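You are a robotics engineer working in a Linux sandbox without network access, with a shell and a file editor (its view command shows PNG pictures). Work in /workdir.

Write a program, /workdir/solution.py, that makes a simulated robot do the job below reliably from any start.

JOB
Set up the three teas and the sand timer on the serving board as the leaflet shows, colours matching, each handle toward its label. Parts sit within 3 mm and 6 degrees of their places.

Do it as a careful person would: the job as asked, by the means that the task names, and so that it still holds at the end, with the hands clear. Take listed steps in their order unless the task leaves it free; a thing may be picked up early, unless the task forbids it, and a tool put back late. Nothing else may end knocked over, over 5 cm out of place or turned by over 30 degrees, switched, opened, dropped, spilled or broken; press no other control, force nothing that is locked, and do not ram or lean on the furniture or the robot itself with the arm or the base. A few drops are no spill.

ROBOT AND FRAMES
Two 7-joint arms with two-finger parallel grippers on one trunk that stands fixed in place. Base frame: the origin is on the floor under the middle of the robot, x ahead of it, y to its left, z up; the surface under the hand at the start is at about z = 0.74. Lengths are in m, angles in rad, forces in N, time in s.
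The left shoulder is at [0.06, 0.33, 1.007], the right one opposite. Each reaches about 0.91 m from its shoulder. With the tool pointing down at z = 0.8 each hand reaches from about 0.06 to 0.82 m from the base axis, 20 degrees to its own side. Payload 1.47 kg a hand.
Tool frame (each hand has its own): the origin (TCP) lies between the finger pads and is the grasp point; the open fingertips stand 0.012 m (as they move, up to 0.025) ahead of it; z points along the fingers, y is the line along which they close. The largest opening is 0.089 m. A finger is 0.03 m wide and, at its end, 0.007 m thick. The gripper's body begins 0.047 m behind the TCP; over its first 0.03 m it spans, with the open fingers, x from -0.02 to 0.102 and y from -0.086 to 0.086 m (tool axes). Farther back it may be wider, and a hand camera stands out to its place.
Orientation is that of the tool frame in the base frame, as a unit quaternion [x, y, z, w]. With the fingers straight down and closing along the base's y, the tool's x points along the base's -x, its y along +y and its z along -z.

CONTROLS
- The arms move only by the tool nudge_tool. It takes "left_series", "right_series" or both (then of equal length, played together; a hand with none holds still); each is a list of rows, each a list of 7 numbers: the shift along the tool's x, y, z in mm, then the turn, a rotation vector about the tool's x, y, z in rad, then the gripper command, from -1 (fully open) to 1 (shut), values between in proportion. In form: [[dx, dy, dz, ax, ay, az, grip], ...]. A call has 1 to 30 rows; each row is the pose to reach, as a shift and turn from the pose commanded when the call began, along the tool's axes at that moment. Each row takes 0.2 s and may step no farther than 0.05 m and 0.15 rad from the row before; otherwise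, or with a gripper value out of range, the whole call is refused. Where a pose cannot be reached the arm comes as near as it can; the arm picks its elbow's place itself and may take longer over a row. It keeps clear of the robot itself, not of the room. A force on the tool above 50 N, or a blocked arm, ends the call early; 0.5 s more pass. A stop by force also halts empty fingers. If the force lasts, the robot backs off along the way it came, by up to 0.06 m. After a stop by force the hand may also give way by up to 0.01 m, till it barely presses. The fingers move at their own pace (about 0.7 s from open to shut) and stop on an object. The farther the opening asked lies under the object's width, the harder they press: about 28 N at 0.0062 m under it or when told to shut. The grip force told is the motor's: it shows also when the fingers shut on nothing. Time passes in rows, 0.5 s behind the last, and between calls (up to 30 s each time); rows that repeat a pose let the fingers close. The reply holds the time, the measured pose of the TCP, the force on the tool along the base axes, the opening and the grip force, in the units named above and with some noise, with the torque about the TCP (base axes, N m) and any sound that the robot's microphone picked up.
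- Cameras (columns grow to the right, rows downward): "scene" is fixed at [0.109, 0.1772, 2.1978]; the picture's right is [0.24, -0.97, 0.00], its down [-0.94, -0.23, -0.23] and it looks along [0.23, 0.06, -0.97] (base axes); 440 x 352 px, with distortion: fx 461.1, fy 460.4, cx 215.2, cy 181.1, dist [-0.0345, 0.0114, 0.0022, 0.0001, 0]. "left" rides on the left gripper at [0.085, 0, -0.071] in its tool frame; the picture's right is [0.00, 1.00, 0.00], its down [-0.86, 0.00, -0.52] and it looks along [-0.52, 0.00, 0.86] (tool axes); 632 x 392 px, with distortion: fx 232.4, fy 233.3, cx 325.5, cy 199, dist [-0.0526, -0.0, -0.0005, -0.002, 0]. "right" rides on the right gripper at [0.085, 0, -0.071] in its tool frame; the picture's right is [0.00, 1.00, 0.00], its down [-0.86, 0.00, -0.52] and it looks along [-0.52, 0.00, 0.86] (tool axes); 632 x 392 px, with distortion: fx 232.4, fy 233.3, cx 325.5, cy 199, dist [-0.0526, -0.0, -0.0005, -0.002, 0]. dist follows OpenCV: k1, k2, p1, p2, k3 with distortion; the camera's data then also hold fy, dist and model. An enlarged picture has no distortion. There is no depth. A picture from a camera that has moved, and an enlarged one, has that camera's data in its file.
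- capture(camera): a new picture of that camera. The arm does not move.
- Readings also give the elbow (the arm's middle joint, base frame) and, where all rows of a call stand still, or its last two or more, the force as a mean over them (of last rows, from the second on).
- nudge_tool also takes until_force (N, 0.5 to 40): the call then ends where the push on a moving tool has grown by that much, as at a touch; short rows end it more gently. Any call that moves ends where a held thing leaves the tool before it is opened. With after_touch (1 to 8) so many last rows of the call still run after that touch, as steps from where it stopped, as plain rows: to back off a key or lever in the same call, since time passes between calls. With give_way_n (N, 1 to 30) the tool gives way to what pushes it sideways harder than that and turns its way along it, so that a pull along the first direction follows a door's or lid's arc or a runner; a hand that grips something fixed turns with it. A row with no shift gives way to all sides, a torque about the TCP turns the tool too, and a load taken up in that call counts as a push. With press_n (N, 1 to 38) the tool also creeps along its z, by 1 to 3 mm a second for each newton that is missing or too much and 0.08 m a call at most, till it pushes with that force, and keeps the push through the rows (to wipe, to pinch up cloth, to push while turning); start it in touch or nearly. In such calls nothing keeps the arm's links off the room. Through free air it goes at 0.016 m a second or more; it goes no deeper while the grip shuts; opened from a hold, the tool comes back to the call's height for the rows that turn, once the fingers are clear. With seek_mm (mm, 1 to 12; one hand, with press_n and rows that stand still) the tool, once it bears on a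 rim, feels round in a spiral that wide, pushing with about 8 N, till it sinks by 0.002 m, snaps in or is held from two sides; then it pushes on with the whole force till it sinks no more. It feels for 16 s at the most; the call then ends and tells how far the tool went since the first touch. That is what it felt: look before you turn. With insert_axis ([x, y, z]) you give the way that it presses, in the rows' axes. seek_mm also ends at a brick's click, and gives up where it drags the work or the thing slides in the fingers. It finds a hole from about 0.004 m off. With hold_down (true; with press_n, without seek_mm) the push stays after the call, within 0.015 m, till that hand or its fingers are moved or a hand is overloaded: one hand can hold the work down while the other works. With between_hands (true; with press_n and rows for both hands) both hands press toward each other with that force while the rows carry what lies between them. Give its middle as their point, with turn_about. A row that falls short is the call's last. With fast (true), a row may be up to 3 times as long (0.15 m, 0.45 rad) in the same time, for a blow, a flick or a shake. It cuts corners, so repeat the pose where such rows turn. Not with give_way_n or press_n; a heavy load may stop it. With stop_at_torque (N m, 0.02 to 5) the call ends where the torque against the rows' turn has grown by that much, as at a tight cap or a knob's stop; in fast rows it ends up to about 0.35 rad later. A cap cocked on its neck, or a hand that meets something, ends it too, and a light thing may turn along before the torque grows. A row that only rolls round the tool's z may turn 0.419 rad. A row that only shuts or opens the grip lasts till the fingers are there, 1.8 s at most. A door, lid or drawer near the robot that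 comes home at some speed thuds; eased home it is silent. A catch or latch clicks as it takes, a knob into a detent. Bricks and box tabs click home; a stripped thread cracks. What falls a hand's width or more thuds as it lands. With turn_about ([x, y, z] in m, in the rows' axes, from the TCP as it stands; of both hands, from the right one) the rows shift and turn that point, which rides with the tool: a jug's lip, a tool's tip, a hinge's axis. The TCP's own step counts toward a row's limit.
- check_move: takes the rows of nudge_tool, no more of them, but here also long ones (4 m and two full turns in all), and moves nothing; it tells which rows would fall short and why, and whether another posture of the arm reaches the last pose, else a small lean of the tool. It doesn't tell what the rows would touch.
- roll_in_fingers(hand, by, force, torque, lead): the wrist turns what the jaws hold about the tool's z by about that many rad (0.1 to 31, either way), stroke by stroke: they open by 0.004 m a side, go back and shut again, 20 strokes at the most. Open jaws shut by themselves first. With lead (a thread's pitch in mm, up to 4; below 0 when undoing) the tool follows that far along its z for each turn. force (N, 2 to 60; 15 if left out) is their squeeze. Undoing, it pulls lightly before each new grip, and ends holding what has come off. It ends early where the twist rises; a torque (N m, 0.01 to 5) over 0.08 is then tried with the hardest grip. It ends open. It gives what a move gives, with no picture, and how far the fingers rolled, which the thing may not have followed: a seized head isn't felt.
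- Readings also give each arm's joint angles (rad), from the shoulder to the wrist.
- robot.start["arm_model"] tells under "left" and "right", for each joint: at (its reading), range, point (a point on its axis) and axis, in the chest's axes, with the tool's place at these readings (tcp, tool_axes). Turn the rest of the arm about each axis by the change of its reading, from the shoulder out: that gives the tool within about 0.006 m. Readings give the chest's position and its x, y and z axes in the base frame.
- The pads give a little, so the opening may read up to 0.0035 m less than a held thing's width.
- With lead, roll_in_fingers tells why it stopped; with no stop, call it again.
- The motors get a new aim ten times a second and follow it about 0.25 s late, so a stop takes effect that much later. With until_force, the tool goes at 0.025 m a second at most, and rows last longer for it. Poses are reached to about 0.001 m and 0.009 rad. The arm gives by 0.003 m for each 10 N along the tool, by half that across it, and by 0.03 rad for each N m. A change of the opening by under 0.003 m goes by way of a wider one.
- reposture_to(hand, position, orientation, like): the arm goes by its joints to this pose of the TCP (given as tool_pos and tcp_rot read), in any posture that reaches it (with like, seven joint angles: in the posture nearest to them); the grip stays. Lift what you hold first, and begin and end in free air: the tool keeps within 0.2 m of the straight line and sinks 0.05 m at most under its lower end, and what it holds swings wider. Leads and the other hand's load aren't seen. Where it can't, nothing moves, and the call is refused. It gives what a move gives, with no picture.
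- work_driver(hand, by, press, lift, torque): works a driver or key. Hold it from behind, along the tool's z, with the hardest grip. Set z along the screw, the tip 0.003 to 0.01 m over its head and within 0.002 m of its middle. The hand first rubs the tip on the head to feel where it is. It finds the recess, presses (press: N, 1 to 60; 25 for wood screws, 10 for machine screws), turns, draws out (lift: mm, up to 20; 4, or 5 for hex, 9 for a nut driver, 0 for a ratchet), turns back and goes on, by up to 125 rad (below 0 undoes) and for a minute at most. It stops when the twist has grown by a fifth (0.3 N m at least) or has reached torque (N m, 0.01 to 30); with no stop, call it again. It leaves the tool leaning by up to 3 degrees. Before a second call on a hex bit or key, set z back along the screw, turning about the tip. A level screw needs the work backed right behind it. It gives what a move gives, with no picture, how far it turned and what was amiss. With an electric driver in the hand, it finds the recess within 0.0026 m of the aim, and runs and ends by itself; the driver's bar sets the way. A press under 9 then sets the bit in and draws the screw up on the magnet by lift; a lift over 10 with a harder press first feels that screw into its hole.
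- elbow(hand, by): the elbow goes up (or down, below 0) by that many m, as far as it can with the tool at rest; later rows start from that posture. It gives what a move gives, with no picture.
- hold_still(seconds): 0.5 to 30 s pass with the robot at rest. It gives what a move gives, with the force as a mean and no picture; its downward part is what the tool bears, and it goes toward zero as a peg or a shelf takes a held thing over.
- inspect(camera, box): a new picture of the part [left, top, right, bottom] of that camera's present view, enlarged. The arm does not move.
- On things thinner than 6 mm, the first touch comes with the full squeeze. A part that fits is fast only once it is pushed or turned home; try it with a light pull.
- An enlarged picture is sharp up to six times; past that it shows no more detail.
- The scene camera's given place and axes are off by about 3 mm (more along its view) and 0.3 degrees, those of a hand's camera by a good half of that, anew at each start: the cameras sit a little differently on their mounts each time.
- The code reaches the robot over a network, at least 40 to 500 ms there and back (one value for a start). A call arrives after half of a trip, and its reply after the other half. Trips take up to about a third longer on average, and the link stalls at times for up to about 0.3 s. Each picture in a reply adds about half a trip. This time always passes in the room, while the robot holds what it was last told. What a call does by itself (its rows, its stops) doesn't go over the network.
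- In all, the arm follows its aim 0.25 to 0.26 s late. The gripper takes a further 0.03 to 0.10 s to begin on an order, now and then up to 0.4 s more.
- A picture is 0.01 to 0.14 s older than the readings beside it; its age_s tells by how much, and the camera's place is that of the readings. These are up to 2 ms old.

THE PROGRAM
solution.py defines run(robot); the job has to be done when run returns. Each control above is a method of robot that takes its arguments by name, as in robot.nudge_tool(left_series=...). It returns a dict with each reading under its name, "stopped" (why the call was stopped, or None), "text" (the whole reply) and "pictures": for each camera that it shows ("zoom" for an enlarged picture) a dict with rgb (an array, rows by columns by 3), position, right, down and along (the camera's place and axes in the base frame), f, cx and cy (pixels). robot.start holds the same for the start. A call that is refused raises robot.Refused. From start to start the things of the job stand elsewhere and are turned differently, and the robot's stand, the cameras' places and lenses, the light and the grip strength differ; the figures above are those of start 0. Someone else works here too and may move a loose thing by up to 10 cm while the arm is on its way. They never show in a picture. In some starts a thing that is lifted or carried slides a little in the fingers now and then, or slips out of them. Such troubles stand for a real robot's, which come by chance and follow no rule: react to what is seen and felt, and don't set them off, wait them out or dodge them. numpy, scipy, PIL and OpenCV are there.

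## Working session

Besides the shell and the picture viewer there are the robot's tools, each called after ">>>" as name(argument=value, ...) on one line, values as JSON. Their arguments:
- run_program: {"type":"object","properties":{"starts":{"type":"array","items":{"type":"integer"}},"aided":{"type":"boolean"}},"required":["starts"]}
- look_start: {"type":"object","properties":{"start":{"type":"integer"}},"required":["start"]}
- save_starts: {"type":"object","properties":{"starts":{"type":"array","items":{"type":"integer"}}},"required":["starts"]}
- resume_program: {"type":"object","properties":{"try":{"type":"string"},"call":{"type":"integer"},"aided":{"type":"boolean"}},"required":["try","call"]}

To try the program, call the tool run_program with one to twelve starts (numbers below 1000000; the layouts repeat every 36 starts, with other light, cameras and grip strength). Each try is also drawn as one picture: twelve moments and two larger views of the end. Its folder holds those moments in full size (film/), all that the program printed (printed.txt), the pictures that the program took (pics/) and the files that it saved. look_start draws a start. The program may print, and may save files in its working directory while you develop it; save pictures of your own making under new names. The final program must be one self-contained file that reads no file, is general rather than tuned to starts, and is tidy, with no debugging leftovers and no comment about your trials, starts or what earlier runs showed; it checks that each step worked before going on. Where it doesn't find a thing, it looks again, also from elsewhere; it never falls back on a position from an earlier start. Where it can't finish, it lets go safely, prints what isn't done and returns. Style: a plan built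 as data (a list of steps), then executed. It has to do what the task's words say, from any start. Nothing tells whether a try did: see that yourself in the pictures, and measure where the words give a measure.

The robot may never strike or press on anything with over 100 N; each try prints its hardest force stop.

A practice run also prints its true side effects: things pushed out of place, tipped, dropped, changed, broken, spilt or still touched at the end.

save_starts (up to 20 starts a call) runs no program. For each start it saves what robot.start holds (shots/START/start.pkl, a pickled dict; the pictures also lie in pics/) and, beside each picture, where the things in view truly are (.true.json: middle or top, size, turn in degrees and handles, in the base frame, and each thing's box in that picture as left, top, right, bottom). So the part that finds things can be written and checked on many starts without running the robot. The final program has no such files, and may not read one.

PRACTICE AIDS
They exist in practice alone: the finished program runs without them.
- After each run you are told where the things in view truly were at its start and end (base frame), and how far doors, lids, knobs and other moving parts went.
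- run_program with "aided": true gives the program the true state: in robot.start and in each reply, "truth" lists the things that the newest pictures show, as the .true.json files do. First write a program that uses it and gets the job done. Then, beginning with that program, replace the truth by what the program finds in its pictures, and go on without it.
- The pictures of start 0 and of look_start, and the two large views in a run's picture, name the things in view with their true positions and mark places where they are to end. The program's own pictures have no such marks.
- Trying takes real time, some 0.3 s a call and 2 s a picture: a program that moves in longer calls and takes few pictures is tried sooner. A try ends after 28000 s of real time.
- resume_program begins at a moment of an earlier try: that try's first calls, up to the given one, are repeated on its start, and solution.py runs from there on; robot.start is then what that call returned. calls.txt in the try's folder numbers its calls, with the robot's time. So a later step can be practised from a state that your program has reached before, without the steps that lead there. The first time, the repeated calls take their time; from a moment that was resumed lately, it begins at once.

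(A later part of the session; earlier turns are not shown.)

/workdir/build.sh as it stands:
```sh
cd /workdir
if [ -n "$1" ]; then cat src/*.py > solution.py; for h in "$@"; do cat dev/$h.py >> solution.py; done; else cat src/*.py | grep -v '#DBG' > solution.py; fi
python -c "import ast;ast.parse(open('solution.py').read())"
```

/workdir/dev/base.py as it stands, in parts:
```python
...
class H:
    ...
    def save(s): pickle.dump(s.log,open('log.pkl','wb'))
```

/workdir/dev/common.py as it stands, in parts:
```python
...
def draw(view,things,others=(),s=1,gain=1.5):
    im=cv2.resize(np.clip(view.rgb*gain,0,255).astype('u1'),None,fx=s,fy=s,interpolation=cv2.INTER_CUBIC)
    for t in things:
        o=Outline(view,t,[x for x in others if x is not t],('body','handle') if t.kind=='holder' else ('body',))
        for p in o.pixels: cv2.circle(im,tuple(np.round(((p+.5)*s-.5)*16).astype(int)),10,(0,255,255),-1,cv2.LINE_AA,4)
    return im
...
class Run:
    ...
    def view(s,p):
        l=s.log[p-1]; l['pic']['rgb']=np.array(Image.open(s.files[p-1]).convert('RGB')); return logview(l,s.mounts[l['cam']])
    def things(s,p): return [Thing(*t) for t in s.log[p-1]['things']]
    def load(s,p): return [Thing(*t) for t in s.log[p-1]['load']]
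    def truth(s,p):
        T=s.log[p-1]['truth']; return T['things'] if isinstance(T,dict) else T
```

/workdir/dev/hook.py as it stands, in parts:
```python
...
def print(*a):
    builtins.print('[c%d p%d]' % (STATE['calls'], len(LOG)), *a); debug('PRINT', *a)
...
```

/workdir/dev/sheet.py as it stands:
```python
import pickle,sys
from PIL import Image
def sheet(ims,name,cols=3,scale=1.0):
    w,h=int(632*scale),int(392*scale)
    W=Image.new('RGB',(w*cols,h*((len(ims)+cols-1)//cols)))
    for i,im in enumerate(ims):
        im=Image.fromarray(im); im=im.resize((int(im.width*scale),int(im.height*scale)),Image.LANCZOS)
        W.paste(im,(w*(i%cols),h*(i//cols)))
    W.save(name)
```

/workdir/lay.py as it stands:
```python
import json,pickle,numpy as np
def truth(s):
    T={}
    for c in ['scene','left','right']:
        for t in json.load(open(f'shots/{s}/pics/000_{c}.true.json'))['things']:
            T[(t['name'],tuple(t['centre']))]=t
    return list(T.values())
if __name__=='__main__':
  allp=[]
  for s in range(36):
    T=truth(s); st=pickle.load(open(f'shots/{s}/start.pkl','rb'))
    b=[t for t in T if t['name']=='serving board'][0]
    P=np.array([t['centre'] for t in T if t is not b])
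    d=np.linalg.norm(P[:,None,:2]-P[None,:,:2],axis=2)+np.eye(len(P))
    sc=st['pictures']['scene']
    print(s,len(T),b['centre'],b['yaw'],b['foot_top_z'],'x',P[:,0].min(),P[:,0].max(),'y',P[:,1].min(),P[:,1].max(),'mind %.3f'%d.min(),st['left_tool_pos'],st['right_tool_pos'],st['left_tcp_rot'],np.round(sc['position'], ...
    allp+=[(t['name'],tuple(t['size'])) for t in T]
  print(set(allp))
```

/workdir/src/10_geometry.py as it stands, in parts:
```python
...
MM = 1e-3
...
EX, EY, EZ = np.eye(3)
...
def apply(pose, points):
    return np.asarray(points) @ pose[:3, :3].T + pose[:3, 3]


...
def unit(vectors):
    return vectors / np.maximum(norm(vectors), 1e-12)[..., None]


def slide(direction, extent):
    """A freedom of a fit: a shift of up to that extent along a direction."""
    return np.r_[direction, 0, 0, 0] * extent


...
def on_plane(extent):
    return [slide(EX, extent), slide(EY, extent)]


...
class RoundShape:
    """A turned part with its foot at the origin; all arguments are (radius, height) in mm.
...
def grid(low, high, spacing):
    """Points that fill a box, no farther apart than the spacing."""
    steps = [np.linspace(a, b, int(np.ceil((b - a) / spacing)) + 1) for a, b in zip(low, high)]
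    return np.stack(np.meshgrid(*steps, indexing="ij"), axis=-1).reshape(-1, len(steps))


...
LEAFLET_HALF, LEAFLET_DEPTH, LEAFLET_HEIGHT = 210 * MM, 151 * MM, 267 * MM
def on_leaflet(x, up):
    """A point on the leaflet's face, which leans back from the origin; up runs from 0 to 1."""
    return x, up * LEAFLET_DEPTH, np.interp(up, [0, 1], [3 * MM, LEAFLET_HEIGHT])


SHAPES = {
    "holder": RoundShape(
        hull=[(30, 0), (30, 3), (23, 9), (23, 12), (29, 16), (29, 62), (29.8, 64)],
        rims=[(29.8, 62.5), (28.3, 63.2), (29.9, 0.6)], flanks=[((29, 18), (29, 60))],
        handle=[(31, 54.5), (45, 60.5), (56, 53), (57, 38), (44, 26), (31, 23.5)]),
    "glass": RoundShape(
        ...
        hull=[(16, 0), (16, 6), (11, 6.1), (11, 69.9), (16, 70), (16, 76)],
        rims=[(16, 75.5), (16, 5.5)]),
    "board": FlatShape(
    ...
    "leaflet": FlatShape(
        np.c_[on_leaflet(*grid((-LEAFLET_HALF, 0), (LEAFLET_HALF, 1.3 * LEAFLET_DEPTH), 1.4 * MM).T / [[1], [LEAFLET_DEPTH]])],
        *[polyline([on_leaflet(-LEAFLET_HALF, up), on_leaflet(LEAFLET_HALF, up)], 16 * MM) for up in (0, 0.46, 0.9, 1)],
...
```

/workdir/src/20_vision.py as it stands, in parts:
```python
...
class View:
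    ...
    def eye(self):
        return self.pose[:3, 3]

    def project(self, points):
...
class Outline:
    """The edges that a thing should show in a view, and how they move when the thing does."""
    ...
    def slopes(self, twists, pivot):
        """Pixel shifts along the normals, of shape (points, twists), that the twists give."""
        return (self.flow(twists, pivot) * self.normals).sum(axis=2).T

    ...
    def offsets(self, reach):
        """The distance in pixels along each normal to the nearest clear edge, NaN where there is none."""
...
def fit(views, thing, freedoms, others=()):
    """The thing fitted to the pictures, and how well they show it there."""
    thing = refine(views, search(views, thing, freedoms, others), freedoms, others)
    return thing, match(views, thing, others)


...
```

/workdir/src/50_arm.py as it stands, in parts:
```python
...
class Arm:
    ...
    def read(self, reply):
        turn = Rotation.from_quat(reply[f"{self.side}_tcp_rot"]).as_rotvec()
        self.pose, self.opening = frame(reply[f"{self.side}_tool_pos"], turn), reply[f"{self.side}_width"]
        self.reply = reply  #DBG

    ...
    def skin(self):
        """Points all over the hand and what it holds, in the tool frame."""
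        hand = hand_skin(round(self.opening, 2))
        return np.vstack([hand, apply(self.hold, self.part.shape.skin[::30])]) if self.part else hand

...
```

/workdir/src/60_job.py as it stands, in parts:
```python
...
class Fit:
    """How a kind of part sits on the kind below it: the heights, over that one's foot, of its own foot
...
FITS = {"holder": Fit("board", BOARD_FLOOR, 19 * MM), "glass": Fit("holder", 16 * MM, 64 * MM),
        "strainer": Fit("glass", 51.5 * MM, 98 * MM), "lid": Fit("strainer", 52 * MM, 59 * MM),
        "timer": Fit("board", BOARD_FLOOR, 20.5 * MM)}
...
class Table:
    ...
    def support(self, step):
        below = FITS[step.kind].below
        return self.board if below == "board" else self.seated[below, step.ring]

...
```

```bash
cd /workdir && tail -c 7700 runs/011_start0/debug.txt | grep -v settle; ls runs/011_start0; cat dev/common.py
```

```text
 
[c306 p73 t557]    gripped 0.0506 pose err [-0.1   0.18  0.38]
[c308 p74 t560]    in hand w 0.0506 steady [ 0.55 -0.28 -0.  ] 0.68 slid [ 0.61 -0.31  0.51] pitch -0.2 0.71
[c308 p74 t560]       truth in hand est-true [ 0.24 -0.32 -0.1 ] tilt 0 
 [c311 p75 t563]       board moved [-0.29  0.03] score 0.80
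[c313 p76 t565]    in hand w 0.0506 steady [-0.3  -0.42 -0.  ] 0.64 slid [-1.29 -0.42 -0.32] pitch -0.7 0.65
[c313 p76 t565]       truth in hand est-true [ 0.869 -0.739  0.299] tilt 0 
 [c313 p76 t565]       glass moved [ 0.941 -0.839] score 0.61
[c314 p76 t567]    entry err [ 0.11  0.19 48.5 ]
[c316 p76 t574]    touch [ 0.51 -0.11  1.5 ] stop [-0.3, 0.1, -0.5] [0.0, -0.02, 0.05]
 [c319 p77 t577]       pink strainer moved [-0.83   0.491] score 0.71
[c319 p77 t577]    seated True [-0.32  0.38  0.  ] vs ring [ 0.4  -0.26  0.  ]
[c319 p77 t577]       truth seated est-true [-0.86 -0.35 -1.  ] tilt 0 
[c320 p77 t578] black lid on ring 1 left cost 0.0 tilt 0 [0.678 0.388 0.74 ]
 [c324 p78 t586]       black lid moved [0.3  0.37] score 0.67
 [c326 p79 t588]       black lid moved [-0.52 -0.6 ] score 0.64
[c326 p79 t588]       truth pre-grasp est-true [ 0.   -0.66  0.5 ] tilt 0 
[c328 p79 t592]    gripped 0.0151 pose err [-0.802 -0.036  0.473]
[c330 p80 t595]    in hand w 0.0151 steady [ 0.1  -0.53  0.  ] 0.57 slid [ 0.08 -0.53 -0.09] pitch 0.2 0.58
[c330 p80 t595]       truth in hand est-true [ 0.42 -1.05  0.6 ] tilt 0 
 [c333 p81 t600]       board moved [ 0.17 -0.24] score 0.78
[c335 p82 t601]    in hand w 0.0151 steady [0.992 0.622 0.004] 0.59 slid [ 0.91  0.72 -2.52] pitch 7.4 0.62
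[c335 p82 t601]       truth in hand est-true [ 0.08 -0.16  0.2 ] tilt 0 
 [c335 p82 t601]       black strainer moved [0.17 0.12] score 0.57
[c341 p82 t609]    entry err [-1.    0.67  9.5 ]
[c342 p82 t612]    touch [-0.62  0.27  1.31] stop [0.8, 0.6, -0.9] [0.02, -0.03, -0.02]
 [c345 p83 t615]       black lid moved [-1.1  -0.67] score 0.74
[c345 p83 t615]    seated True [-1.73 -0.4   0.  ] vs ring [-1.43 -1.59  0.  ]
[c345 p83 t615]       truth seated est-true [-0.49 -0.96 -1.  ] tilt 0 
[c346 p83 t616] green lid on ring 2 left cost 0.0 tilt 0 [ 0.377 -0.134  0.74 ]
[c348 p83 t618] SHORT left hand would fall short: row 13, 14 (row 13: joint 1 at its end (1 is at the shoulder); short by 0.022 m and 0.035 rad; another posture of the arm reaches the last pose)
[c348 p83 t618] STRAIGHTEN False
 [c354 p84 t633]       green lid moved [ 0.525 -0.882] score 0.82
 [c356 p85 t636]       green lid moved [-0.879  0.265] score 0.72
[c356 p85 t636]       truth pre-grasp est-true [-0.255 -0.869  0.5  ] tilt 0 
[c358 p85 t640]    gripped 0.0148 pose err [0.755 0.069 0.573]
[c360 p86 t643]    in hand w 0.0148 steady [-0.6   0.35  0.  ] 0.55 slid [-0.04  0.02  0.56] pitch 0.1 0.58
[c360 p86 t643]       truth in hand est-true [ 0.58  0.48 -0.1 ] tilt 0 
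 [c363 p87 t648]       board moved [0.38 0.01] score 0.79
[c365 p88 t650]    in hand w 0.0148 steady [ 0.13 -0.7   0.  ] 0.56 slid [ 0.2  -0.7   0.12] pitch -0.0 0.56
[c365 p88 t650]       truth in hand est-true [ 0.38 -0.35  0.2 ] tilt 0 
 [c365 p88 t650]       green strainer moved [0.1  0.15] score 0.60
[c371 p88 t657]    entry err [-0.07 -0.6   9.4 ]
[c372 p88 t660]    touch [ 0.24 -1.12  1.1 ] stop [0.3, -0.1, 0.8] [0.02, 0.0, 0.01]
 [c375 p89 t664]       green lid moved [-0.46  0.32] score 0.68
[c375 p89 t664]    seated True [-0.225 -0.801  0.   ] vs ring [ 0.34 -1.49  0.  ]
[c375 p89 t664]       truth seated est-true [-0.38  0.12 -1.  ] tilt 0 
[c376 p89 t665] pink lid on ring 3 left cost 0.0 tilt 0 [0.353 0.213 0.74 ]
 [c380 p90 t671]       pink lid moved [0.19 0.4 ] score 0.80
 [c382 p91 t673]       pink lid moved [-0.32 -0.59] score 0.71
[c382 p91 t673]       truth pre-grasp est-true [ 0.371 -0.73   0.5  ] tilt 0 
[c384 p91 t678]    gripped 0.0144 pose err [ 0.23  1.03 -0.03]
[c386 p92 t680]    in hand w 0.0144 steady [-0.16 -0.68 -0.  ] 0.60 slid [-0.26 -0.68  0.02] pitch -0.3 0.60
[c386 p92 t680]       truth in hand est-true [ 0.45 -0.56  0.3 ] tilt 0 
 [c389 p93 t684]       board moved [-0.26  0.2 ] score 0.80
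[c391 p94 t686]    in hand w 0.0144 steady [0.41 0.01 0.  ] 0.56 slid [ 0.22  0.02 -0.19] pitch -0.3 0.56
[c391 p94 t686]       truth in hand est-true [ 0.65 -0.67 -0.4 ] tilt 0 
 [c391 p94 t686]       pink strainer moved [-0.01  0.22] score 0.59
[c393 p94 t689]    entry err [-0.3   0.02 10.3 ]
[c394 p94 t692]    touch [ 0.1  -0.18  1.5 ] stop [0.3, 0.9, -0.2] [0.0, 0.01, 0.01]
 [c397 p95 t696]       pink lid moved [-0.705  0.591] score 0.66
[c397 p95 t696]    seated True [-0.6   0.41  0.  ] vs ring [-0.55  0.4   0.  ]
[c397 p95 t696]       truth seated est-true [-0.47  0.28 -1.  ] tilt 0 
[c398 p95 t697] timer on ring 4 right cost 0.2 tilt 15 [ 0.685 -0.14   0.74 ]
 [c404 p96 t711]       timer moved [0.09 1.02] score 0.78
 [c406 p97 t712]       timer moved [-0.495 -0.909] score 0.77
[c406 p97 t712]       truth pre-grasp est-true [-0.13 -1.48  0.  ] tilt 0 
[c408 p97 t717]    gripped 0.0316 pose err [-0.58 -1.11 -0.39]
[c410 p98 t720]    in hand w 0.0316 steady [-0.2   0.12 -0.  ] 0.58 slid [-0.48 -0.42 -0.51] pitch -0.2 0.62
[c410 p98 t720]       truth in hand est-true [-1.14 -0.31  0.1 ] tilt 1 
 [c413 p99 t724]       board moved [-0.04 -0.45] score 0.78
[c415 p100 t727]    in hand w 0.0316 steady [ 0.16 -0.03  0.  ] 0.50 slid [6.33 0.2  1.71] pitch 4.6 0.65
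[c415 p100 t727]       truth in hand est-true [1.08 2.34 1.69] tilt 0 
 [c415 p100 t727]       board moved [-0.52 -0.01] score 0.59
[c417 p100 t730]    entry err [-0.16 -0.1  11.02]
[c418 p100 t733]    touch [0.74 1.1  8.52] stop [-0.3, -0.1, 0.6] [-0.01, -0.02, 0.03]
[c420 p101 t734]    in hand w 0.0316 steady [ 0.9   1.09 -0.  ] 0.36 slid [-8.65  0.5  -3.65] pitch -5.0 0.63
[c420 p101 t734]       truth in hand est-true [-0.9  -2.48 -2.4 ] tilt 6 
 [c420 p101 t734]       board moved [-0.707 -0.191] score 0.67
[c426 p101 t741]    entry err [ 0.33  0.73 10.8 ]
[c427 p101 t744]    touch [ 0.43 -0.17  2.9 ] stop [0.6, -0.3, 0.0] [-0.01, -0.03, 0.01]
 [c430 p102 t748]       timer moved [-1.29 -0.2 ] score 0.63
[c430 p102 t748]    seated True [-0.858 -0.376  0.   ] vs ring [-0.858 -0.376  0.   ]
[c430 p102 t748]       truth seated est-true [-0.39 -1.21  0.  ] tilt 0 
[c434 p102 t758] cpu 104.40844039999999
calls.txt
debug.txt
film
film.png
log.pkl
pics
printed.txt
solution.py
import sys,glob,pickle,json,time
sys.path.insert(0,'/workdir')
exec(''.join(open(f).read() for f in sorted(glob.glob('/workdir/src/*.py'))))
from lay import truth
from sheet import sheet
np.set_printoptions(suppress=True,linewidth=170,precision=4)
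KIND={'glass holder':'holder','tea glass':'glass','sand timer':'timer','serving board':'board','tea leaflet':'leaflet'}
def as_thing(t):
    n=t['name']; k=KIND.get(n,'lid' if 'lid' in n else 'strainer'); a=np.radians(t['yaw'])
    p=np.array([*t['centre'][:2],t['foot_top_z'][0]]); T=upright(p,a)
    if k=='holder': T=T@frame([0,.0153,0])
    if k=='leaflet': T=T@frame([0,-.0965,0])
    return Thing(k,T,n.split()[0] if k in('lid','strainer') else None)
def true_things(s): return [as_thing(t) for t in truth(s%36)]
def logview(l,mount=np.eye(4)):
    c=l['cam']
    if c=='scene': return View(l['pic'])
    return View(l['pic'],mount,frame(l['r'][c+'_tool_pos'],Rotation.from_quat(l['r'][c+'_tcp_rot']).as_rotvec()),l['r'][c+'_width'])
def draw(view,things,others=(),s=1,gain=1.5):
    im=cv2.resize(np.clip(view.rgb*gain,0,255).astype('u1'),None,fx=s,fy=s,interpolation=cv2.INTER_CUBIC)
    for t in things:
        o=Outline(view,t,[x for x in others if x is not t],('body','handle') if t.kind=='holder' else ('body',))
        for p in o.pixels: cv2.circle(im,tuple(np.round(((p+.5)*s-.5)*16).astype(int)),10,(0,255,255),-1,cv2.LINE_AA,4)
    return im
from PIL import Image
class Run:
    def __init__(s,d):
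        d=glob.glob(f'/workdir/runs/{d}*')[0]; P=pickle.load(open(d+'/log.pkl','rb')); s.log=P['log']; s.mounts={k:v.copy() for k,v in P['mounts'].items()}; s.dir=d
        s.files=[f for f in sorted(glob.glob(d+'/pics/*.png'),key=lambda f:int(f.split('/')[-1].split('_')[0])) if '/000_' not in f]
        assert len(s.files)==len(s.log),(len(s.files),len(s.log))
    def view(s,p):
        l=s.log[p-1]; l['pic']['rgb']=np.array(Image.open(s.files[p-1]).convert('RGB')); return logview(l,s.mounts[l['cam']])
    def things(s,p): return [Thing(*t) for t in s.log[p-1]['things']]
    def load(s,p): return [Thing(*t) for t in s.log[p-1]['load']]
    def truth(s,p):
        T=s.log[p-1]['truth']; return T['things'] if isinstance(T,dict) else T
```

```bash
cd /workdir && cat > dev/t12.py <<'E'
from common import *
R=Run('011')
ims=[]
for p in (97,98,100,101,102):
    v=R.view(p); L=R.load(p) or [t for t in R.things(p) if t.kind=='timer']
    ims.append(np.clip(v.rgb*1.3,0,255).astype('u1'))
    if p in (100,): ims.append(draw(v,L))
W=np.vstack([np.hstack(ims[i:i+2]) for i in (0,2,4)])
Image.fromarray(W).save('/workdir/v/a.png'); print(W.shape)
for t in R.truth(98):
    if 'timer' in t['name']: print(t)
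E
cd dev && python t12.py; cat rims.py
```

```text
(1167, 1264, 3)
{'name': 'sand timer', 'centre': [0.686, -0.139, 0.893], 'size': [0.032, 0.032, 0.076], 'yaw': 55.0, 'tilt': 1, 'foot_top_z': [0.855, 0.931]}
from common import *
from scipy.optimize import least_squares
R=Run('010'); T0=R.things(20)
RIMS={'holder':[(29.8,63.8),(28.4,63.8),(30,2)],'glass':[(29,98),(26.6,98),(24.5,.5)],'strainer':[(25.8,58.8),(22,58.8),(29.8,48),(20.3,.5)],'lid':[(27,10),(7,26.3),(27,7.3)],'big':[(35,18.4),(31,16.9)],'small':[(20.8,20),(16.8,18.6)]}
HULL={'big':[(35,12),(35,12.1)],'small':[(20,12),(20,12.1)]}
items=[]; obs=[]
views={p:R.view(p) for p in range(17,62)}
for t in T0:
    if t.kind in RIMS: items.append(t)
b=T0[0]; items+=[Thing('big',b.pose@frame((*RINGS[1],0))),Thing('small',b.pose@frame((*RINGS[3],0)))]
V=[]
for k in HULL: SHAPES[k]=RoundShape(HULL[k],RIMS[k])
for p,v in views.items():
    j=int(np.argmin([norm(v.project((t.foot+t.top)/2)-v.size/2) for t in items])); V.append((p,v,j))
print([(p,items[j].kind[:2]) for p,v,j in V][::3])
names=['x','y','z','rx','ry','rz']+[f'{j}{a}' for j in sorted({j for *_,j in V}) for a in'xy']+[f'{k}{i}{a}' for k in RIMS for i in range(len(RIMS[k])) for a in'rz']
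x=np.zeros(len(names)); m0=R.mounts['left'].copy(); x[:6]=np.r_[m0[:3,3]/MM,turn_of(m0)/DEG*10]
HU={k:SHAPES[k].hull/MM for k in RIMS}
for it,reach in enumerate((4,3,2.5)):
    P=dict(zip(names,x)); obs=[]
    for p,v,j in V:
        v.mount=frame(x[:3]*MM,x[3:6]*DEG/10); t=items[j]; k=t.kind
        rr=[(r+P[f'{k}{i}r'],z+P[f'{k}{i}z']) for i,(r,z) in enumerate(RIMS[k])]
        SHAPES[k]=RoundShape(HU[k],rr); o=[u for u in T0 if u is not t]
        f,sc=fit([v],t,on_plane(.004),o)
        for i,(r,z) in enumerate(rr):
            SHAPES[k]=RoundShape(HU[k],[(r,z)]); O=Outline(v,f,o)
            if len(O)<3: continue
            d=O.offsets(reach); g=np.isfinite(d); L=apply(inverse(f.pose),O.points[g])
            if k in HULL and i==1: 
                far=(unit(L[:,:2])@unit(apply(inverse(f.pose),v.eye)[:2]))<.3
            else: far=np.ones(len(L),bool)
            obs.append((p,v,j,k,i,unit(L[far,:2]),(O.pixels[g]+O.normals[g]*d[g,None])[far],O.normals[g][far]))
    def res(x,split=False):
        P=dict(zip(names,x)); out=[]; M=frame(x[:3]*MM,x[3:6]*DEG/10)
        for p,v,j,k,i,u,px,n in obs:
            v.mount=M; r,z=RIMS[k][i]; L=np.c_[u*(r+P[f'{k}{i}r']),np.full(len(u),z+P[f'{k}{i}z'])]*MM
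            out.append(((v.project(apply(items[j].pose,L)+np.array([P[f'{j}x'],P[f'{j}y'],0])*MM)-px)*n).sum(1))
        prior=np.array([50 if n in('glass0z','glass1z') else .5 for n in names])
        return out if split else np.concatenate(out+[x*prior])
    r=least_squares(res,x,loss='cauchy',f_scale=.5,max_nfev=12); x=r.x; P=dict(zip(names,x)); e=res(x,True)
    print('mount',x[:6].round(2),'med',np.median(np.abs(np.concatenate(e))))
for k in RIMS:
    print(k,['(%.2f,%.2f) n%d e%.2f'%(r+P[f'{k}{i}r'],z+P[f'{k}{i}z'],len(E),np.median(np.abs(E))) for i,(r,z) in enumerate(RIMS[k]) for E in [np.concatenate([a for a,o in zip(e,obs) if o[3]==k and o[4]==i])]])
print([(items[j].kind,((items[j].foot[:2]/MM+[P[f'{j}x'],P[f'{j}y']])).round(2)) for j in sorted({j for *_,j in V})])
np.save('v/mount010.npy',frame(x[:3]*MM,x[3:6]*DEG/10))
```

View /workdir/v/a.png

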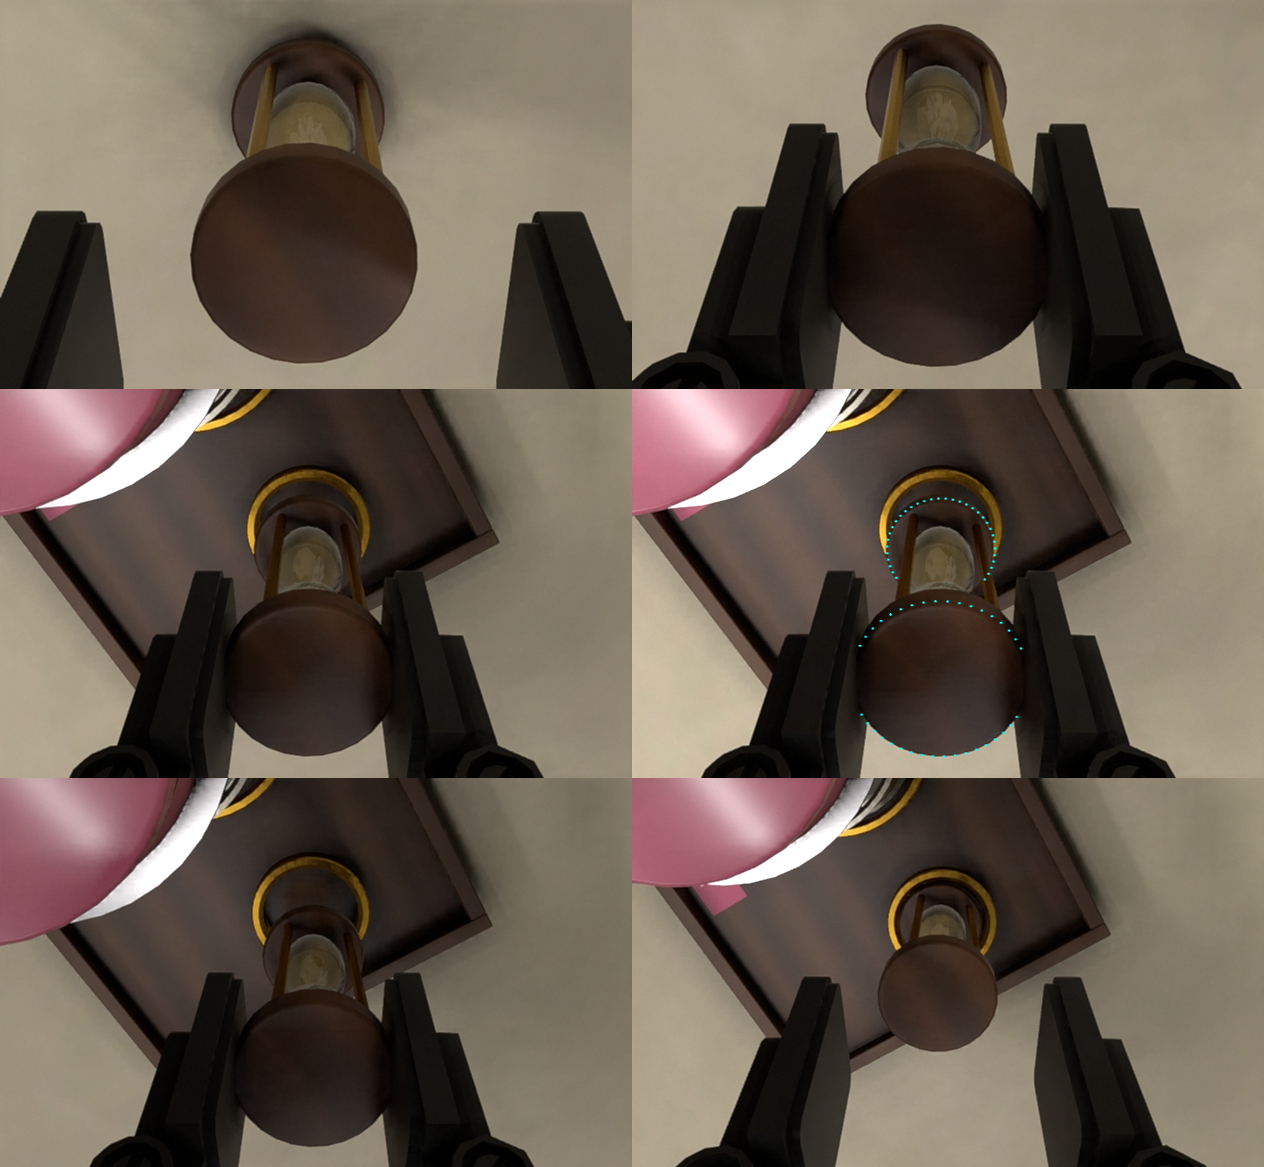

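```bash
cd /workdir && cat > dev/t12.py <<'E'
from common import *
R=Run('011')
hull=[(16, 0), (16, 6), (11, 6.1), (11, 69.9), (16, 70), (16, 76)]
RIMS=[(15.9,75.6),(15.9,70.4),(15.9,5.6),(15.9,.4)]
ims=[]
for p in (96,97,98,100,101,102):
    SHAPES['timer']=RoundShape(hull,RIMS)
    v=R.view(p); L=(R.load(p) or [t for t in R.things(p) if t.kind=='timer'])[0]
    o=[t for t in R.things(p) if t.kind!='timer']
    f,s=fit([v],L,on_plane(.003),o); print(p,(f.foot-L.foot)/MM,s)
    ims.append(draw(v,[f]))
    for r,z in RIMS:
        SHAPES['timer']=RoundShape(hull,[(r,z)]); O=Outline(v,f,o)
        if len(O)<4: continue
        d=O.offsets(3); g=np.isfinite(d); c=apply(f.pose,EZ*z*MM)
        rad=unit(O.points-c); sr=((v.project(O.points+rad*1e-4)-O.pixels)*O.normals).sum(1)/.1; sz=O.slopes(np.array([slide(EZ,MM)]),c)[:,0]
        A=np.c_[sr,sz][g]; 
        if g.sum()>3: print('   ',r,z,len(O),g.sum(),'sup %.2f'%O.support().mean(),np.linalg.lstsq(np.vstack([A,np.eye(2)]),np.r_[d[g],0,0],rcond=None)[0].round(2))
W=np.vstack([np.hstack(ims[i:i+2]) for i in (0,2,4)])
Image.fromarray(W[389:]).save('/workdir/v/a.png'); print(W.shape)
E
cd dev && python t12.py
```

```text
96 [-0.3091  0.9074  0.    ] 0.8054230394136108
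    15.9 75.6 48 47 sup 0.93 [ 0.2  -0.71]
    15.9 70.4 24 24 sup 0.80 [-0.22  0.65]
    15.9 5.6 31 30 sup 0.89 [ 0.31 -0.66]
    15.9 0.4 25 25 sup 0.96 [-0.01  0.36]
97 [-0.4109 -0.8756  0.    ] 0.8162312202113148
    15.9 75.6 48 48 sup 0.96 [ 0.02 -0.04]
    15.9 70.4 24 23 sup 0.91 [0.09 0.31]
    15.9 5.6 34 32 sup 0.86 [0.07 0.51]
    15.9 0.4 24 24 sup 0.89 [0.09 0.84]
98 [ 0.2513 -0.3679  0.    ] 0.6741513035139907
    15.9 75.6 37 36 sup 0.78 [-0.    0.03]
    15.9 70.4 18 16 sup 0.83 [0.02 0.06]
    15.9 5.6 34 31 sup 0.72 [-0.09 -0.34]
    15.9 0.4 24 23 sup 0.75 [-0.13  0.29]
100 [0.1091 0.0532 0.    ] 0.6046164632859112
    15.9 75.6 36 34 sup 0.65 [ 0.04 -0.06]
    15.9 70.4 18 16 sup 0.79 [-0.01 -0.2 ]
    15.9 5.6 34 31 sup 0.62 [0.01 0.81]
    15.9 0.4 24 24 sup 0.76 [-0.04  0.52]
101 [-0.1851  1.1775  0.    ] 0.3525702226088253
    15.9 75.6 38 37 sup 0.66 [0.03 0.13]
    15.9 70.4 19 16 sup 0.50 [-0.22 -1.28]
    15.9 5.6 34 19 sup 0.15 [-0.01  0.1 ]
    15.9 0.4 24 14 sup 0.24 [0.29 0.73]
102 [-1.2606 -0.2443  0.    ] 0.6812156341351883
    15.9 75.6 48 47 sup 0.80 [ 0.05 -0.17]
    15.9 70.4 24 20 sup 0.69 [0.09 0.62]
    15.9 5.6 34 32 sup 0.69 [-0.38  1.88]
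    15.9 0.4 25 19 sup 0.83 [-0.15 -0.94]Traceback (most recent call last):
  File "/workdir/dev/t12.py", line 19, in <module>
    W=np.vstack([np.hstack(ims[i:i+2]) for i in (0,2,4)])
                 ~~~~~~~~~^^^^^^^^^^^^
    return _nx.concatenate(arrs, 1, dtype=dtype, casting=casting)
           ~~~~~~~~~~~~~~~^^^^^^^^^^^^^^^^^^^^^^^^^^^^^^^^^^^^^^^
ValueError: all the input array dimensions except for the concatenation axis must match exactly, but along dimension 0, the array at index 0 has size 392 and the array at index 1 has size 389
```

```bash
cd /workdir && python - <<'E'
import re
p='src/10_geometry.py'; s=open(p).read()
s=s.replace("rims=[(16, 75.5), (16, 5.5)]),","rims=[(15.9, 75.6), (15.9, 70.5), (15.9, 5.8), (15.9, 0.8)]),")
s=s.replace('''        np.c_[on_leaflet(*grid((-LEAFLET_HALF, 0), (LEAFLET_HALF, 1.3 * LEAFLET_DEPTH), 1.4 * MM).T / [[1], [LEAFLET_DEPTH]])],''','''        np.column_stack(on_leaflet(*grid((-LEAFLET_HALF, 0), (LEAFLET_HALF, 1.3), (1.4 * MM, 0.009)).T)),''')
s=s.replace('''    steps = [np.linspace(a, b, int(np.ceil((b - a) / spacing)) + 1) for a, b in zip(low, high)]
''','''    counts = np.ceil(np.subtract(high, low) / spacing).astype(int) + 1
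    steps = [np.linspace(*limits) for limits in zip(low, high, counts)]
''')
open(p,'w').write(s)
p='src/60_job.py'; s=open(p).read()
s=s.replace('Fit("glass", 51.5 * MM, 98 * MM)','Fit("glass", 53 * MM, 98 * MM)')
open(p,'w').write(s)
E
sh build.sh hook && cd dev && python -c "
from common import *
print(SHAPES['leaflet'].skin.shape, SHAPES['leaflet'].skin.max(0))"
```

```text
(43946, 3) [0.21   0.1963 0.267 ]
```

>>> run_program(starts=[1,4,6,9,13,17,33,34], aided=true)

```text
start 1: the program ran to its end; ended at 710 s after 450 calls; force stops 0; side effects: none; picture: runs/012_start1/film.png
truly, at the start (base frame, m): serving board middle [0.612, 0.151, 0.75], turned -90.0 degrees; glass holder middle [0.42, 0.415, 0.772], turned -174.0 degrees; tea glass middle [0.615, 0.465, 0.789], turned -64.0 degrees; black strainer middle [0.459, -0.182, 0.769], turned 113.0 degrees; black strainer lid middle [0.371, 0.124, 0.753], turned -72.0 degrees; glass holder middle [0.532, 0.575, 0.772], turned -61.0 degrees; tea glass middle [0.745, 0.12, 0.789], turned 92.0 degrees; green strainer middle [0.768, 0.466, 0.769], turned -97.0 degrees; green strainer lid middle [0.479, 0.114, 0.753], turned 116.0 degrees; glass holder middle [0.727, -0.244, 0.772], turned -91.0 degrees; tea glass middle [0.747, -0.097, 0.789], turned 139.0 degrees; pink strainer middle [0.457, 0.012, 0.769], turned 87.0 degrees; pink strainer lid middle [0.444, 0.231, 0.753], turned -23.0 degrees; sand timer middle [0.403, -0.086, 0.778], turned -36.0 degrees
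truly, at the end (base frame, m): serving board middle [0.612, 0.151, 0.75], turned -90.0 degrees; glass holder middle [0.613, 0.181, 0.784], turned -89.0 degrees; tea glass middle [0.63, 0.275, 0.817], turned -75.0 degrees; black strainer middle [0.63, 0.276, 0.85], turned 165.0 degrees; black strainer lid middle [0.63, 0.276, 0.886], turned -43.0 degrees; glass holder middle [0.614, 0.275, 0.784], turned -91.0 degrees; tea glass middle [0.628, 0.181, 0.817], turned 62.0 degrees; green strainer middle [0.629, 0.18, 0.85], turned -137.0 degrees; green strainer lid middle [0.629, 0.18, 0.886], turned 135.0 degrees; glass holder middle [0.613, 0.086, 0.784], turned -90.0 degrees; tea glass middle [0.629, 0.086, 0.817], turned 159.0 degrees; pink strainer middle [0.63, 0.086, 0.85], turned 97.0 degrees; pink strainer lid middle [0.63, 0.086, 0.886], turned -34.0 degrees; sand timer middle [0.627, 0.007, 0.79], turned -57.0 degrees

start 4: the program ran to its end; ended at 373 s after 201 calls; force stops 0; side effects: tea glass is still touched; picture: runs/012_start4/film.png
truly, at the start (base frame, m): serving board middle [0.604, 0.219, 0.75], turned -89.0 degrees; glass holder middle [0.797, 0.523, 0.772], turned 171.0 degrees; tea glass middle [0.64, 0.509, 0.789], turned -48.0 degrees; black strainer middle [0.451, -0.106, 0.769], turned 29.0 degrees; black strainer lid middle [0.405, 0.41, 0.753], turned 66.0 degrees; glass holder middle [0.501, 0.545, 0.772], turned -162.0 degrees; tea glass middle [0.683, -0.049, 0.789], turned -114.0 degrees; green strainer middle [0.599, 0.686, 0.769], turned -112.0 degrees; green strainer lid middle [0.739, 0.258, 0.753], turned 78.0 degrees; glass holder middle [0.584, -0.265, 0.772], turned -178.0 degrees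; tea glass middle [0.434, -0.234, 0.789], turned 8.0 degrees; pink strainer middle [0.589, -0.065, 0.769], turned 113.0 degrees; pink strainer lid middle [0.463, 0.194, 0.753], turned -59.0 degrees; sand timer middle [0.428, 0.27, 0.778], turned -142.0 degrees
truly, at the end (base frame, m): serving board middle [0.604, 0.219, 0.75], turned -89.0 degrees; glass holder middle [0.605, 0.344, 0.784], turned -89.0 degrees; tea glass middle [0.64, 0.509, 0.789], turned -48.0 degrees; black strainer middle [0.451, -0.106, 0.769], turned 29.0 degrees; black strainer lid middle [0.405, 0.41, 0.753], turned 66.0 degrees; glass holder middle [0.605, 0.248, 0.784], turned -89.0 degrees; tea glass middle [0.683, -0.047, 0.868], turned -114.0 degrees; green strainer middle [0.599, 0.686, 0.769], turned -112.0 degrees; green strainer lid middle [0.739, 0.258, 0.753], turned 78.0 degrees; glass holder middle [0.607, 0.154, 0.784], turned -89.0 degrees; tea glass middle [0.434, -0.234, 0.789], turned 8.0 degrees; pink strainer middle [0.589, -0.065, 0.769], turned 113.0 degrees; pink strainer lid middle [0.463, 0.194, 0.753], turned -59.0 degrees; sand timer middle [0.428, 0.27, 0.778], turned -142.0 degrees; tea leaflet middle [0.912, 0.154, 0.873], turned -93.0 degrees
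[c200 p44] glass on ring 1: the left arm was stopped on its way
[c201 p44] ise Setback(f"the {self.side} arm was stopped on its way")
<run_path>.Setback: the left arm was stopped on its way

During handling of the above exception, another exception occurred:

Traceback (most recent call last):
  File "solution.py", line 1513, in run
    try: _run(Spy(robot))
         ~~~~^^^^^^^^^^^^
  File "solution.py", line 1462, in run
    table.recover()
    ~~~~~~~~~~~~~^^
  File "solution.py", line 1437, in recover
    arm.move(self.hover(arm, arm.aim), pace=0.025)
    ~~~~~~~~^^^^^^^^^^^^^^^^^^^^^^^^^^^^^^^^^^^^^^
  File "solution.py", line 1043, in move
    raise Setback(f"the {self.side} arm was stopped on its way")
<run_path>.Setback: the left arm was stopped on its way

start 6: the program ran to its end; ended at 719 s after 409 calls; force stops 0; side effects: none; picture: runs/012_start6/film.png
truly, at the start (base frame, m): serving board middle [0.656, 0.065, 0.75], turned 68.0 degrees; glass holder middle [0.798, 0.34, 0.772], turned 65.0 degrees; tea glass middle [0.506, 0.437, 0.789], turned -81.0 degrees; black strainer middle [0.395, -0.066, 0.769], turned -99.0 degrees; black strainer lid middle [0.441, 0.224, 0.753], turned 90.0 degrees; glass holder middle [0.61, 0.458, 0.772], turned -54.0 degrees; tea glass middle [0.792, -0.251, 0.789], turned -71.0 degrees; green strainer middle [0.424, 0.31, 0.769], turned -67.0 degrees; green strainer lid middle [0.453, 0.147, 0.753], turned -69.0 degrees; glass holder middle [0.559, -0.382, 0.772], turned -71.0 degrees; tea glass middle [0.625, -0.276, 0.789], turned 38.0 degrees; pink strainer middle [0.531, -0.202, 0.769], turned -101.0 degrees; pink strainer lid middle [0.457, 0.054, 0.753], turned 74.0 degrees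; sand timer middle [0.407, -0.18, 0.778], turned -42.0 degrees
truly, at the end (base frame, m): serving board middle [0.656, 0.065, 0.75], turned 68.0 degrees; glass holder middle [0.681, 0.125, 0.784], turned 68.0 degrees; tea glass middle [0.667, 0.131, 0.817], turned -73.0 degrees; black strainer middle [0.595, -0.044, 0.85], turned -108.0 degrees; black strainer lid middle [0.595, -0.043, 0.886], turned 78.0 degrees; glass holder middle [0.644, 0.038, 0.784], turned 68.0 degrees; tea glass middle [0.629, 0.044, 0.817], turned -43.0 degrees; green strainer middle [0.628, 0.044, 0.85], turned -120.0 degrees; green strainer lid middle [0.628, 0.044, 0.886], turned -71.0 degrees; glass holder middle [0.608, -0.05, 0.784], turned 68.0 degrees; tea glass middle [0.594, -0.044, 0.817], turned 56.0 degrees; pink strainer middle [0.668, 0.131, 0.85], turned -53.0 degrees; pink strainer lid middle [0.668, 0.131, 0.886], turned 82.0 degrees; sand timer middle [0.695, 0.204, 0.79], turned 86.0 degrees

start 9: the program ran to its end; ended at 821 s after 448 calls; force stops 0; side effects: none; picture: runs/012_start9/film.png
truly, at the start (base frame, m): serving board middle [0.596, 0.201, 0.75], turned -81.0 degrees; glass holder middle [0.435, 0.22, 0.772], turned 173.0 degrees; tea glass middle [0.435, 0.584, 0.789], turned -157.0 degrees; black strainer middle [0.316, 0.043, 0.769], turned 84.0 degrees; black strainer lid middle [0.507, 0.436, 0.753], turned -3.0 degrees; glass holder middle [0.829, 0.593, 0.772], turned 21.0 degrees; tea glass middle [0.487, -0.221, 0.789], turned 152.0 degrees; green strainer middle [0.676, 0.658, 0.769], turned 80.0 degrees; green strainer lid middle [0.421, 0.07, 0.753], turned 36.0 degrees; glass holder middle [0.717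, -0.062, 0.772], turned 58.0 degrees; tea glass middle [0.569, -0.085, 0.789], turned 0.0 degrees; pink strainer middle [0.349, -0.133, 0.769], turned -55.0 degrees; pink strainer lid middle [0.333, 0.127, 0.753], turned 93.0 degrees; sand timer middle [0.352, 0.304, 0.778], turned 163.0 degrees; tea leaflet middle [0.84, 0.274, 0.873], turned -84.0 degrees
truly, at the end (base frame, m): serving board middle [0.596, 0.201, 0.75], turned -81.0 degrees; glass holder middle [0.578, 0.324, 0.784], turned -81.0 degrees; tea glass middle [0.624, 0.138, 0.817], turned 141.0 degrees; black strainer middle [0.592, 0.328, 0.85], turned 144.0 degrees; black strainer lid middle [0.592, 0.327, 0.886], turned -14.0 degrees; glass holder middle [0.609, 0.135, 0.784], turned -77.0 degrees; tea glass middle [0.593, 0.327, 0.817], turned -158.0 degrees; green strainer middle [0.607, 0.232, 0.85], turned 29.0 degrees; green strainer lid middle [0.608, 0.232, 0.886], turned 65.0 degrees; glass holder middle [0.592, 0.232, 0.784], turned -84.0 degrees; tea glass middle [0.607, 0.233, 0.817], turned -1.0 degrees; pink strainer middle [0.624, 0.138, 0.85], turned -15.0 degrees; pink strainer lid middle [0.624, 0.138, 0.886], turned 113.0 degrees; sand timer middle [0.636, 0.062, 0.79], turned 122.0 degrees

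start 13: the program ran to its end; ended at 117 s after 48 calls; force stops 0; side effects: none; picture: runs/012_start13/film.png
truly, at the start (base frame, m): serving board middle [0.557, 0.111, 0.75], turned -83.0 degrees; glass holder middle [0.474, 0.382, 0.772], turned 178.0 degrees; tea glass middle [0.689, 0.496, 0.789], turned 33.0 degrees; black strainer middle [0.348, -0.25, 0.769], turned -78.0 degrees; black strainer lid middle [0.406, 0.159, 0.753], turned -86.0 degrees; glass holder middle [0.499, 0.541, 0.772], turned -25.0 degrees; tea glass middle [0.687, -0.313, 0.789], turned -119.0 degrees; green strainer middle [0.338, 0.386, 0.769], turned -119.0 degrees; green strainer lid middle [0.321, 0.04, 0.753], turned -145.0 degrees; glass holder middle [0.666, -0.185, 0.772], turned -143.0 degrees; tea glass middle [0.44, -0.131, 0.789], turned 109.0 degrees; pink strainer middle [0.506, -0.271, 0.769], turned -159.0 degrees; pink strainer lid middle [0.342, 0.263, 0.753], turned -112.0 degrees; sand timer middle [0.419, -0.398, 0.778], turned 109.0 degrees; tea leaflet middle [0.783, 0.171, 0.873], turned -96.0 degrees
truly, at the end (base frame, m): serving board middle [0.557, 0.111, 0.75], turned -83.0 degrees; glass holder middle [0.474, 0.382, 0.772], turned 178.0 degrees; tea glass middle [0.689, 0.496, 0.789], turned 33.0 degrees; black strainer middle [0.348, -0.25, 0.769], turned -78.0 degrees; black strainer lid middle [0.406, 0.159, 0.753], turned -86.0 degrees; glass holder middle [0.499, 0.541, 0.772], turned -25.0 degrees; tea glass middle [0.687, -0.313, 0.789], turned -119.0 degrees; green strainer middle [0.338, 0.386, 0.769], turned -119.0 degrees; green strainer lid middle [0.321, 0.04, 0.753], turned -145.0 degrees; glass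 holder middle [0.666, -0.185, 0.772], turned -143.0 degrees; tea glass middle [0.44, -0.131, 0.789], turned 109.0 degrees; pink strainer middle [0.506, -0.271, 0.769], turned -159.0 degrees; pink strainer lid middle [0.342, 0.263, 0.753], turned -112.0 degrees; sand timer middle [0.419, -0.398, 0.778], turned 109.0 degrees
[c48 p12]  run
    try: _run(Spy(robot))
         ~~~~^^^^^^^^^^^^
  File "solution.py", line 1454, in run
    table.survey()
    ~~~~~~~~~~~~^^
  File "solution.py", line 1205, in survey
    close = self.circle_round("right", landmarks) + self.circle_round("left", landmarks)
                                                    ~~~~~~~~~~~~~~~~~^^^^^^^^^^^^^^^^^^^
  File "solution.py", line 1232, in circle_round
    self.travel(arm, from_polar(side, *polar(self.hover(arm, hand), side)))
    ~~~~~~~~~~~^^^^^^^^^^^^^^^^^^^^^^^^^^^^^^^^^^^^^^^^^^^^^^^^^^^^^^^^^^^^
  File "solution.py", line 1182, in travel
    raise Setback(f"the {arm.side} arm finds no way")
<run_path>.Setback: the left arm finds no way

start 17: the program ran to its end; ended at 811 s after 484 calls; force stops 0; side effects: none; picture: runs/012_start17/film.png
truly, at the start (base frame, m): serving board middle [0.675, 0.168, 0.75], turned -95.0 degrees; glass holder middle [0.498, 0.361, 0.772], turned 53.0 degrees; tea glass middle [0.887, 0.412, 0.789], turned -178.0 degrees; black strainer middle [0.517, -0.156, 0.769], turned 32.0 degrees; black strainer lid middle [0.551, 0.467, 0.753], turned 23.0 degrees; glass holder middle [0.738, 0.463, 0.772], turned -60.0 degrees; tea glass middle [0.638, -0.074, 0.789], turned 68.0 degrees; green strainer middle [0.65, 0.587, 0.769], turned -165.0 degrees; green strainer lid middle [0.422, 0.102, 0.753], turned -87.0 degrees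; glass holder middle [0.82, -0.208, 0.772], turned -3.0 degrees; tea glass middle [0.669, -0.171, 0.789], turned -35.0 degrees; pink strainer middle [0.532, 0.057, 0.769], turned -120.0 degrees; pink strainer lid middle [0.474, 0.262, 0.753], turned 172.0 degrees; sand timer middle [0.705, -0.263, 0.778], turned -156.0 degrees
truly, at the end (base frame, m): serving board middle [0.675, 0.168, 0.75], turned -95.0 degrees; glass holder middle [0.678, 0.198, 0.784], turned -96.0 degrees; tea glass middle [0.694, 0.196, 0.817], turned 156.0 degrees; black strainer middle [0.703, 0.29, 0.85], turned 67.0 degrees; black strainer lid middle [0.703, 0.29, 0.886], turned -2.0 degrees; glass holder middle [0.687, 0.292, 0.784], turned -96.0 degrees; tea glass middle [0.703, 0.29, 0.817], turned 103.0 degrees; green strainer middle [0.695, 0.196, 0.85], turned 139.0 degrees; green strainer lid middle [0.695, 0.197, 0.886], turned -73.0 degrees; glass holder middle [0.67, 0.101, 0.784], turned -90.0 degrees; tea glass middle [0.684, 0.101, 0.817], turned 23.0 degrees; pink strainer middle [0.683, 0.1, 0.85], turned -116.0 degrees; pink strainer lid middle [0.683, 0.101, 0.886], turned 166.0 degrees; sand timer middle [0.677, 0.024, 0.79], turned -112.0 degrees
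[c201 p47] glass on ring 1: the holder is not where it was

start 33: the program ran to its end; ended at 174 s after 72 calls; force stops 0; side effects: glass holder is still touched; picture: runs/012_start33/film.png
truly, at the start (base frame, m): serving board middle [0.716, 0.286, 0.75], turned -91.0 degrees; glass holder middle [0.83, 0.634, 0.772], turned 114.0 degrees; tea glass middle [0.663, 0.556, 0.789], turned -83.0 degrees; black strainer middle [0.715, -0.171, 0.769], turned -98.0 degrees; black strainer lid middle [0.443, 0.5, 0.753], turned 126.0 degrees; glass holder middle [0.526, 0.637, 0.772], turned 34.0 degrees; tea glass middle [0.467, -0.138, 0.789], turned -113.0 degrees; green strainer middle [0.922, 0.491, 0.769], turned -135.0 degrees; green strainer lid middle [0.577, 0.382, 0.753], turned 156.0 degrees; glass holder middle [0.825, -0.082, 0.772], turned -77.0 degrees; tea glass middle [0.689, 0.034, 0.789], turned -33.0 degrees; pink strainer middle [0.511, 0.117, 0.769], turned -72.0 degrees; pink strainer lid middle [0.493, 0.244, 0.753], turned -5.0 degrees; sand timer middle [0.576, -0.06, 0.778], turned 15.0 degrees
truly, at the end (base frame, m): serving board middle [0.716, 0.286, 0.75], turned -91.0 degrees; glass holder middle [0.83, 0.634, 0.772], turned 114.0 degrees; tea glass middle [0.663, 0.556, 0.789], turned -83.0 degrees; black strainer middle [0.715, -0.171, 0.769], turned -98.0 degrees; black strainer lid middle [0.443, 0.5, 0.753], turned 126.0 degrees; glass holder middle [0.526, 0.637, 0.772], turned 34.0 degrees; tea glass middle [0.467, -0.138, 0.789], turned -113.0 degrees; green strainer middle [0.922, 0.491, 0.769], turned -135.0 degrees; green strainer lid middle [0.577, 0.382, 0.753], turned 156.0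 degrees; glass holder middle [0.824, -0.082, 0.887], turned -77.0 degrees; tea glass middle [0.689, 0.034, 0.789], turned -33.0 degrees; pink strainer middle [0.511, 0.117, 0.769], turned -72.0 degrees; pink strainer lid middle [0.493, 0.244, 0.753], turned -5.0 degrees; sand timer middle [0.576, -0.06, 0.778], turned 15.0 degrees; tea leaflet middle [0.965, 0.191, 0.873], turned -88.0 degrees
[c71 p19] holder on ring 1: the right arm can't reach the place of the holder
[c72 p19] in run
    try: _run(Spy(robot))
         ~~~~^^^^^^^^^^^^
  File "solution.py", line 1462, in run
    table.recover()
    ~~~~~~~~~~~~~^^
  File "solution.py", line 1439, in recover
    self.put_aside(arm, arm.part.at(upright(spot, yaw_of(arm.load.pose))))
    ~~~~~~~~~~~~~~^^^^^^^^^^^^^^^^^^^^^^^^^^^^^^^^^^^^^^^^^^^^^^^^^^^^^^^^
  File "solution.py", line 1360, in put_aside
    pose = goal.pose @ upright((0, 0, 0), self.stance(arm, goal))
                                          ~~~~~~~~~~~^^^^^^^^^^^
  File "solution.py", line 1334, in stance
    raise Setback(f"the {arm.side} arm can't reach the place of the {goal}")
<run_path>.Setback: the right arm can't reach the place of the holder

start 34: the program ran to its end; ended at 794 s after 459 calls; force stops 0; side effects: none; picture: runs/012_start34/film.png
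truly, at the start (base frame, m): serving board middle [0.63, 0.079, 0.75], turned 87.0 degrees; glass holder middle [0.766, 0.426, 0.772], turned 19.0 degrees; tea glass middle [0.594, 0.34, 0.789], turned -23.0 degrees; black strainer middle [0.466, 0.008, 0.769], turned -171.0 degrees; black strainer lid middle [0.467, 0.209, 0.753], turned -140.0 degrees; glass holder middle [0.626, 0.452, 0.772], turned -16.0 degrees; tea glass middle [0.494, -0.185, 0.789], turned -100.0 degrees; green strainer middle [0.484, 0.546, 0.769], turned -22.0 degrees; green strainer lid middle [0.46, 0.347, 0.753], turned 89.0 degrees; glass holder middle [0.606, -0.235, 0.772], turned -55.0 degrees; tea glass middle [0.381, -0.189, 0.789], turned -176.0 degrees; pink strainer middle [0.377, 0.13, 0.769], turned 165.0 degrees; pink strainer lid middle [0.357, -0.089, 0.753], turned -60.0 degrees; sand timer middle [0.496, -0.408, 0.778], turned -72.0 degrees; tea leaflet middle [0.825, 0.127, 0.873], turned -91.0 degrees
truly, at the end (base frame, m): serving board middle [0.63, 0.079, 0.75], turned 87.0 degrees; glass holder middle [0.633, 0.144, 0.784], turned 87.0 degrees; tea glass middle [0.612, 0.049, 0.817], turned -77.0 degrees; black strainer middle [0.607, -0.045, 0.85], turned 176.0 degrees; black strainer lid middle [0.607, -0.046, 0.886], turned -163.0 degrees; glass holder middle [0.626, 0.048, 0.784], turned 87.0 degrees; tea glass middle [0.607, -0.044, 0.817], turned -86.0 degrees; green strainer middle [0.612, 0.049, 0.85], turned -84.0 degrees; green strainer lid middle [0.613, 0.048, 0.886], turned 66.0 degrees; glass holder middle [0.623, -0.045, 0.784], turned 86.0 degrees; tea glass middle [0.618, 0.144, 0.817], turned -159.0 degrees; pink strainer middle [0.619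, 0.143, 0.85], turned 162.0 degrees; pink strainer lid middle [0.62, 0.144, 0.886], turned -33.0 degrees; sand timer middle [0.622, 0.223, 0.79], turned 95.0 degrees
[c146 p37] glass on ring 1: the glass was moved
```

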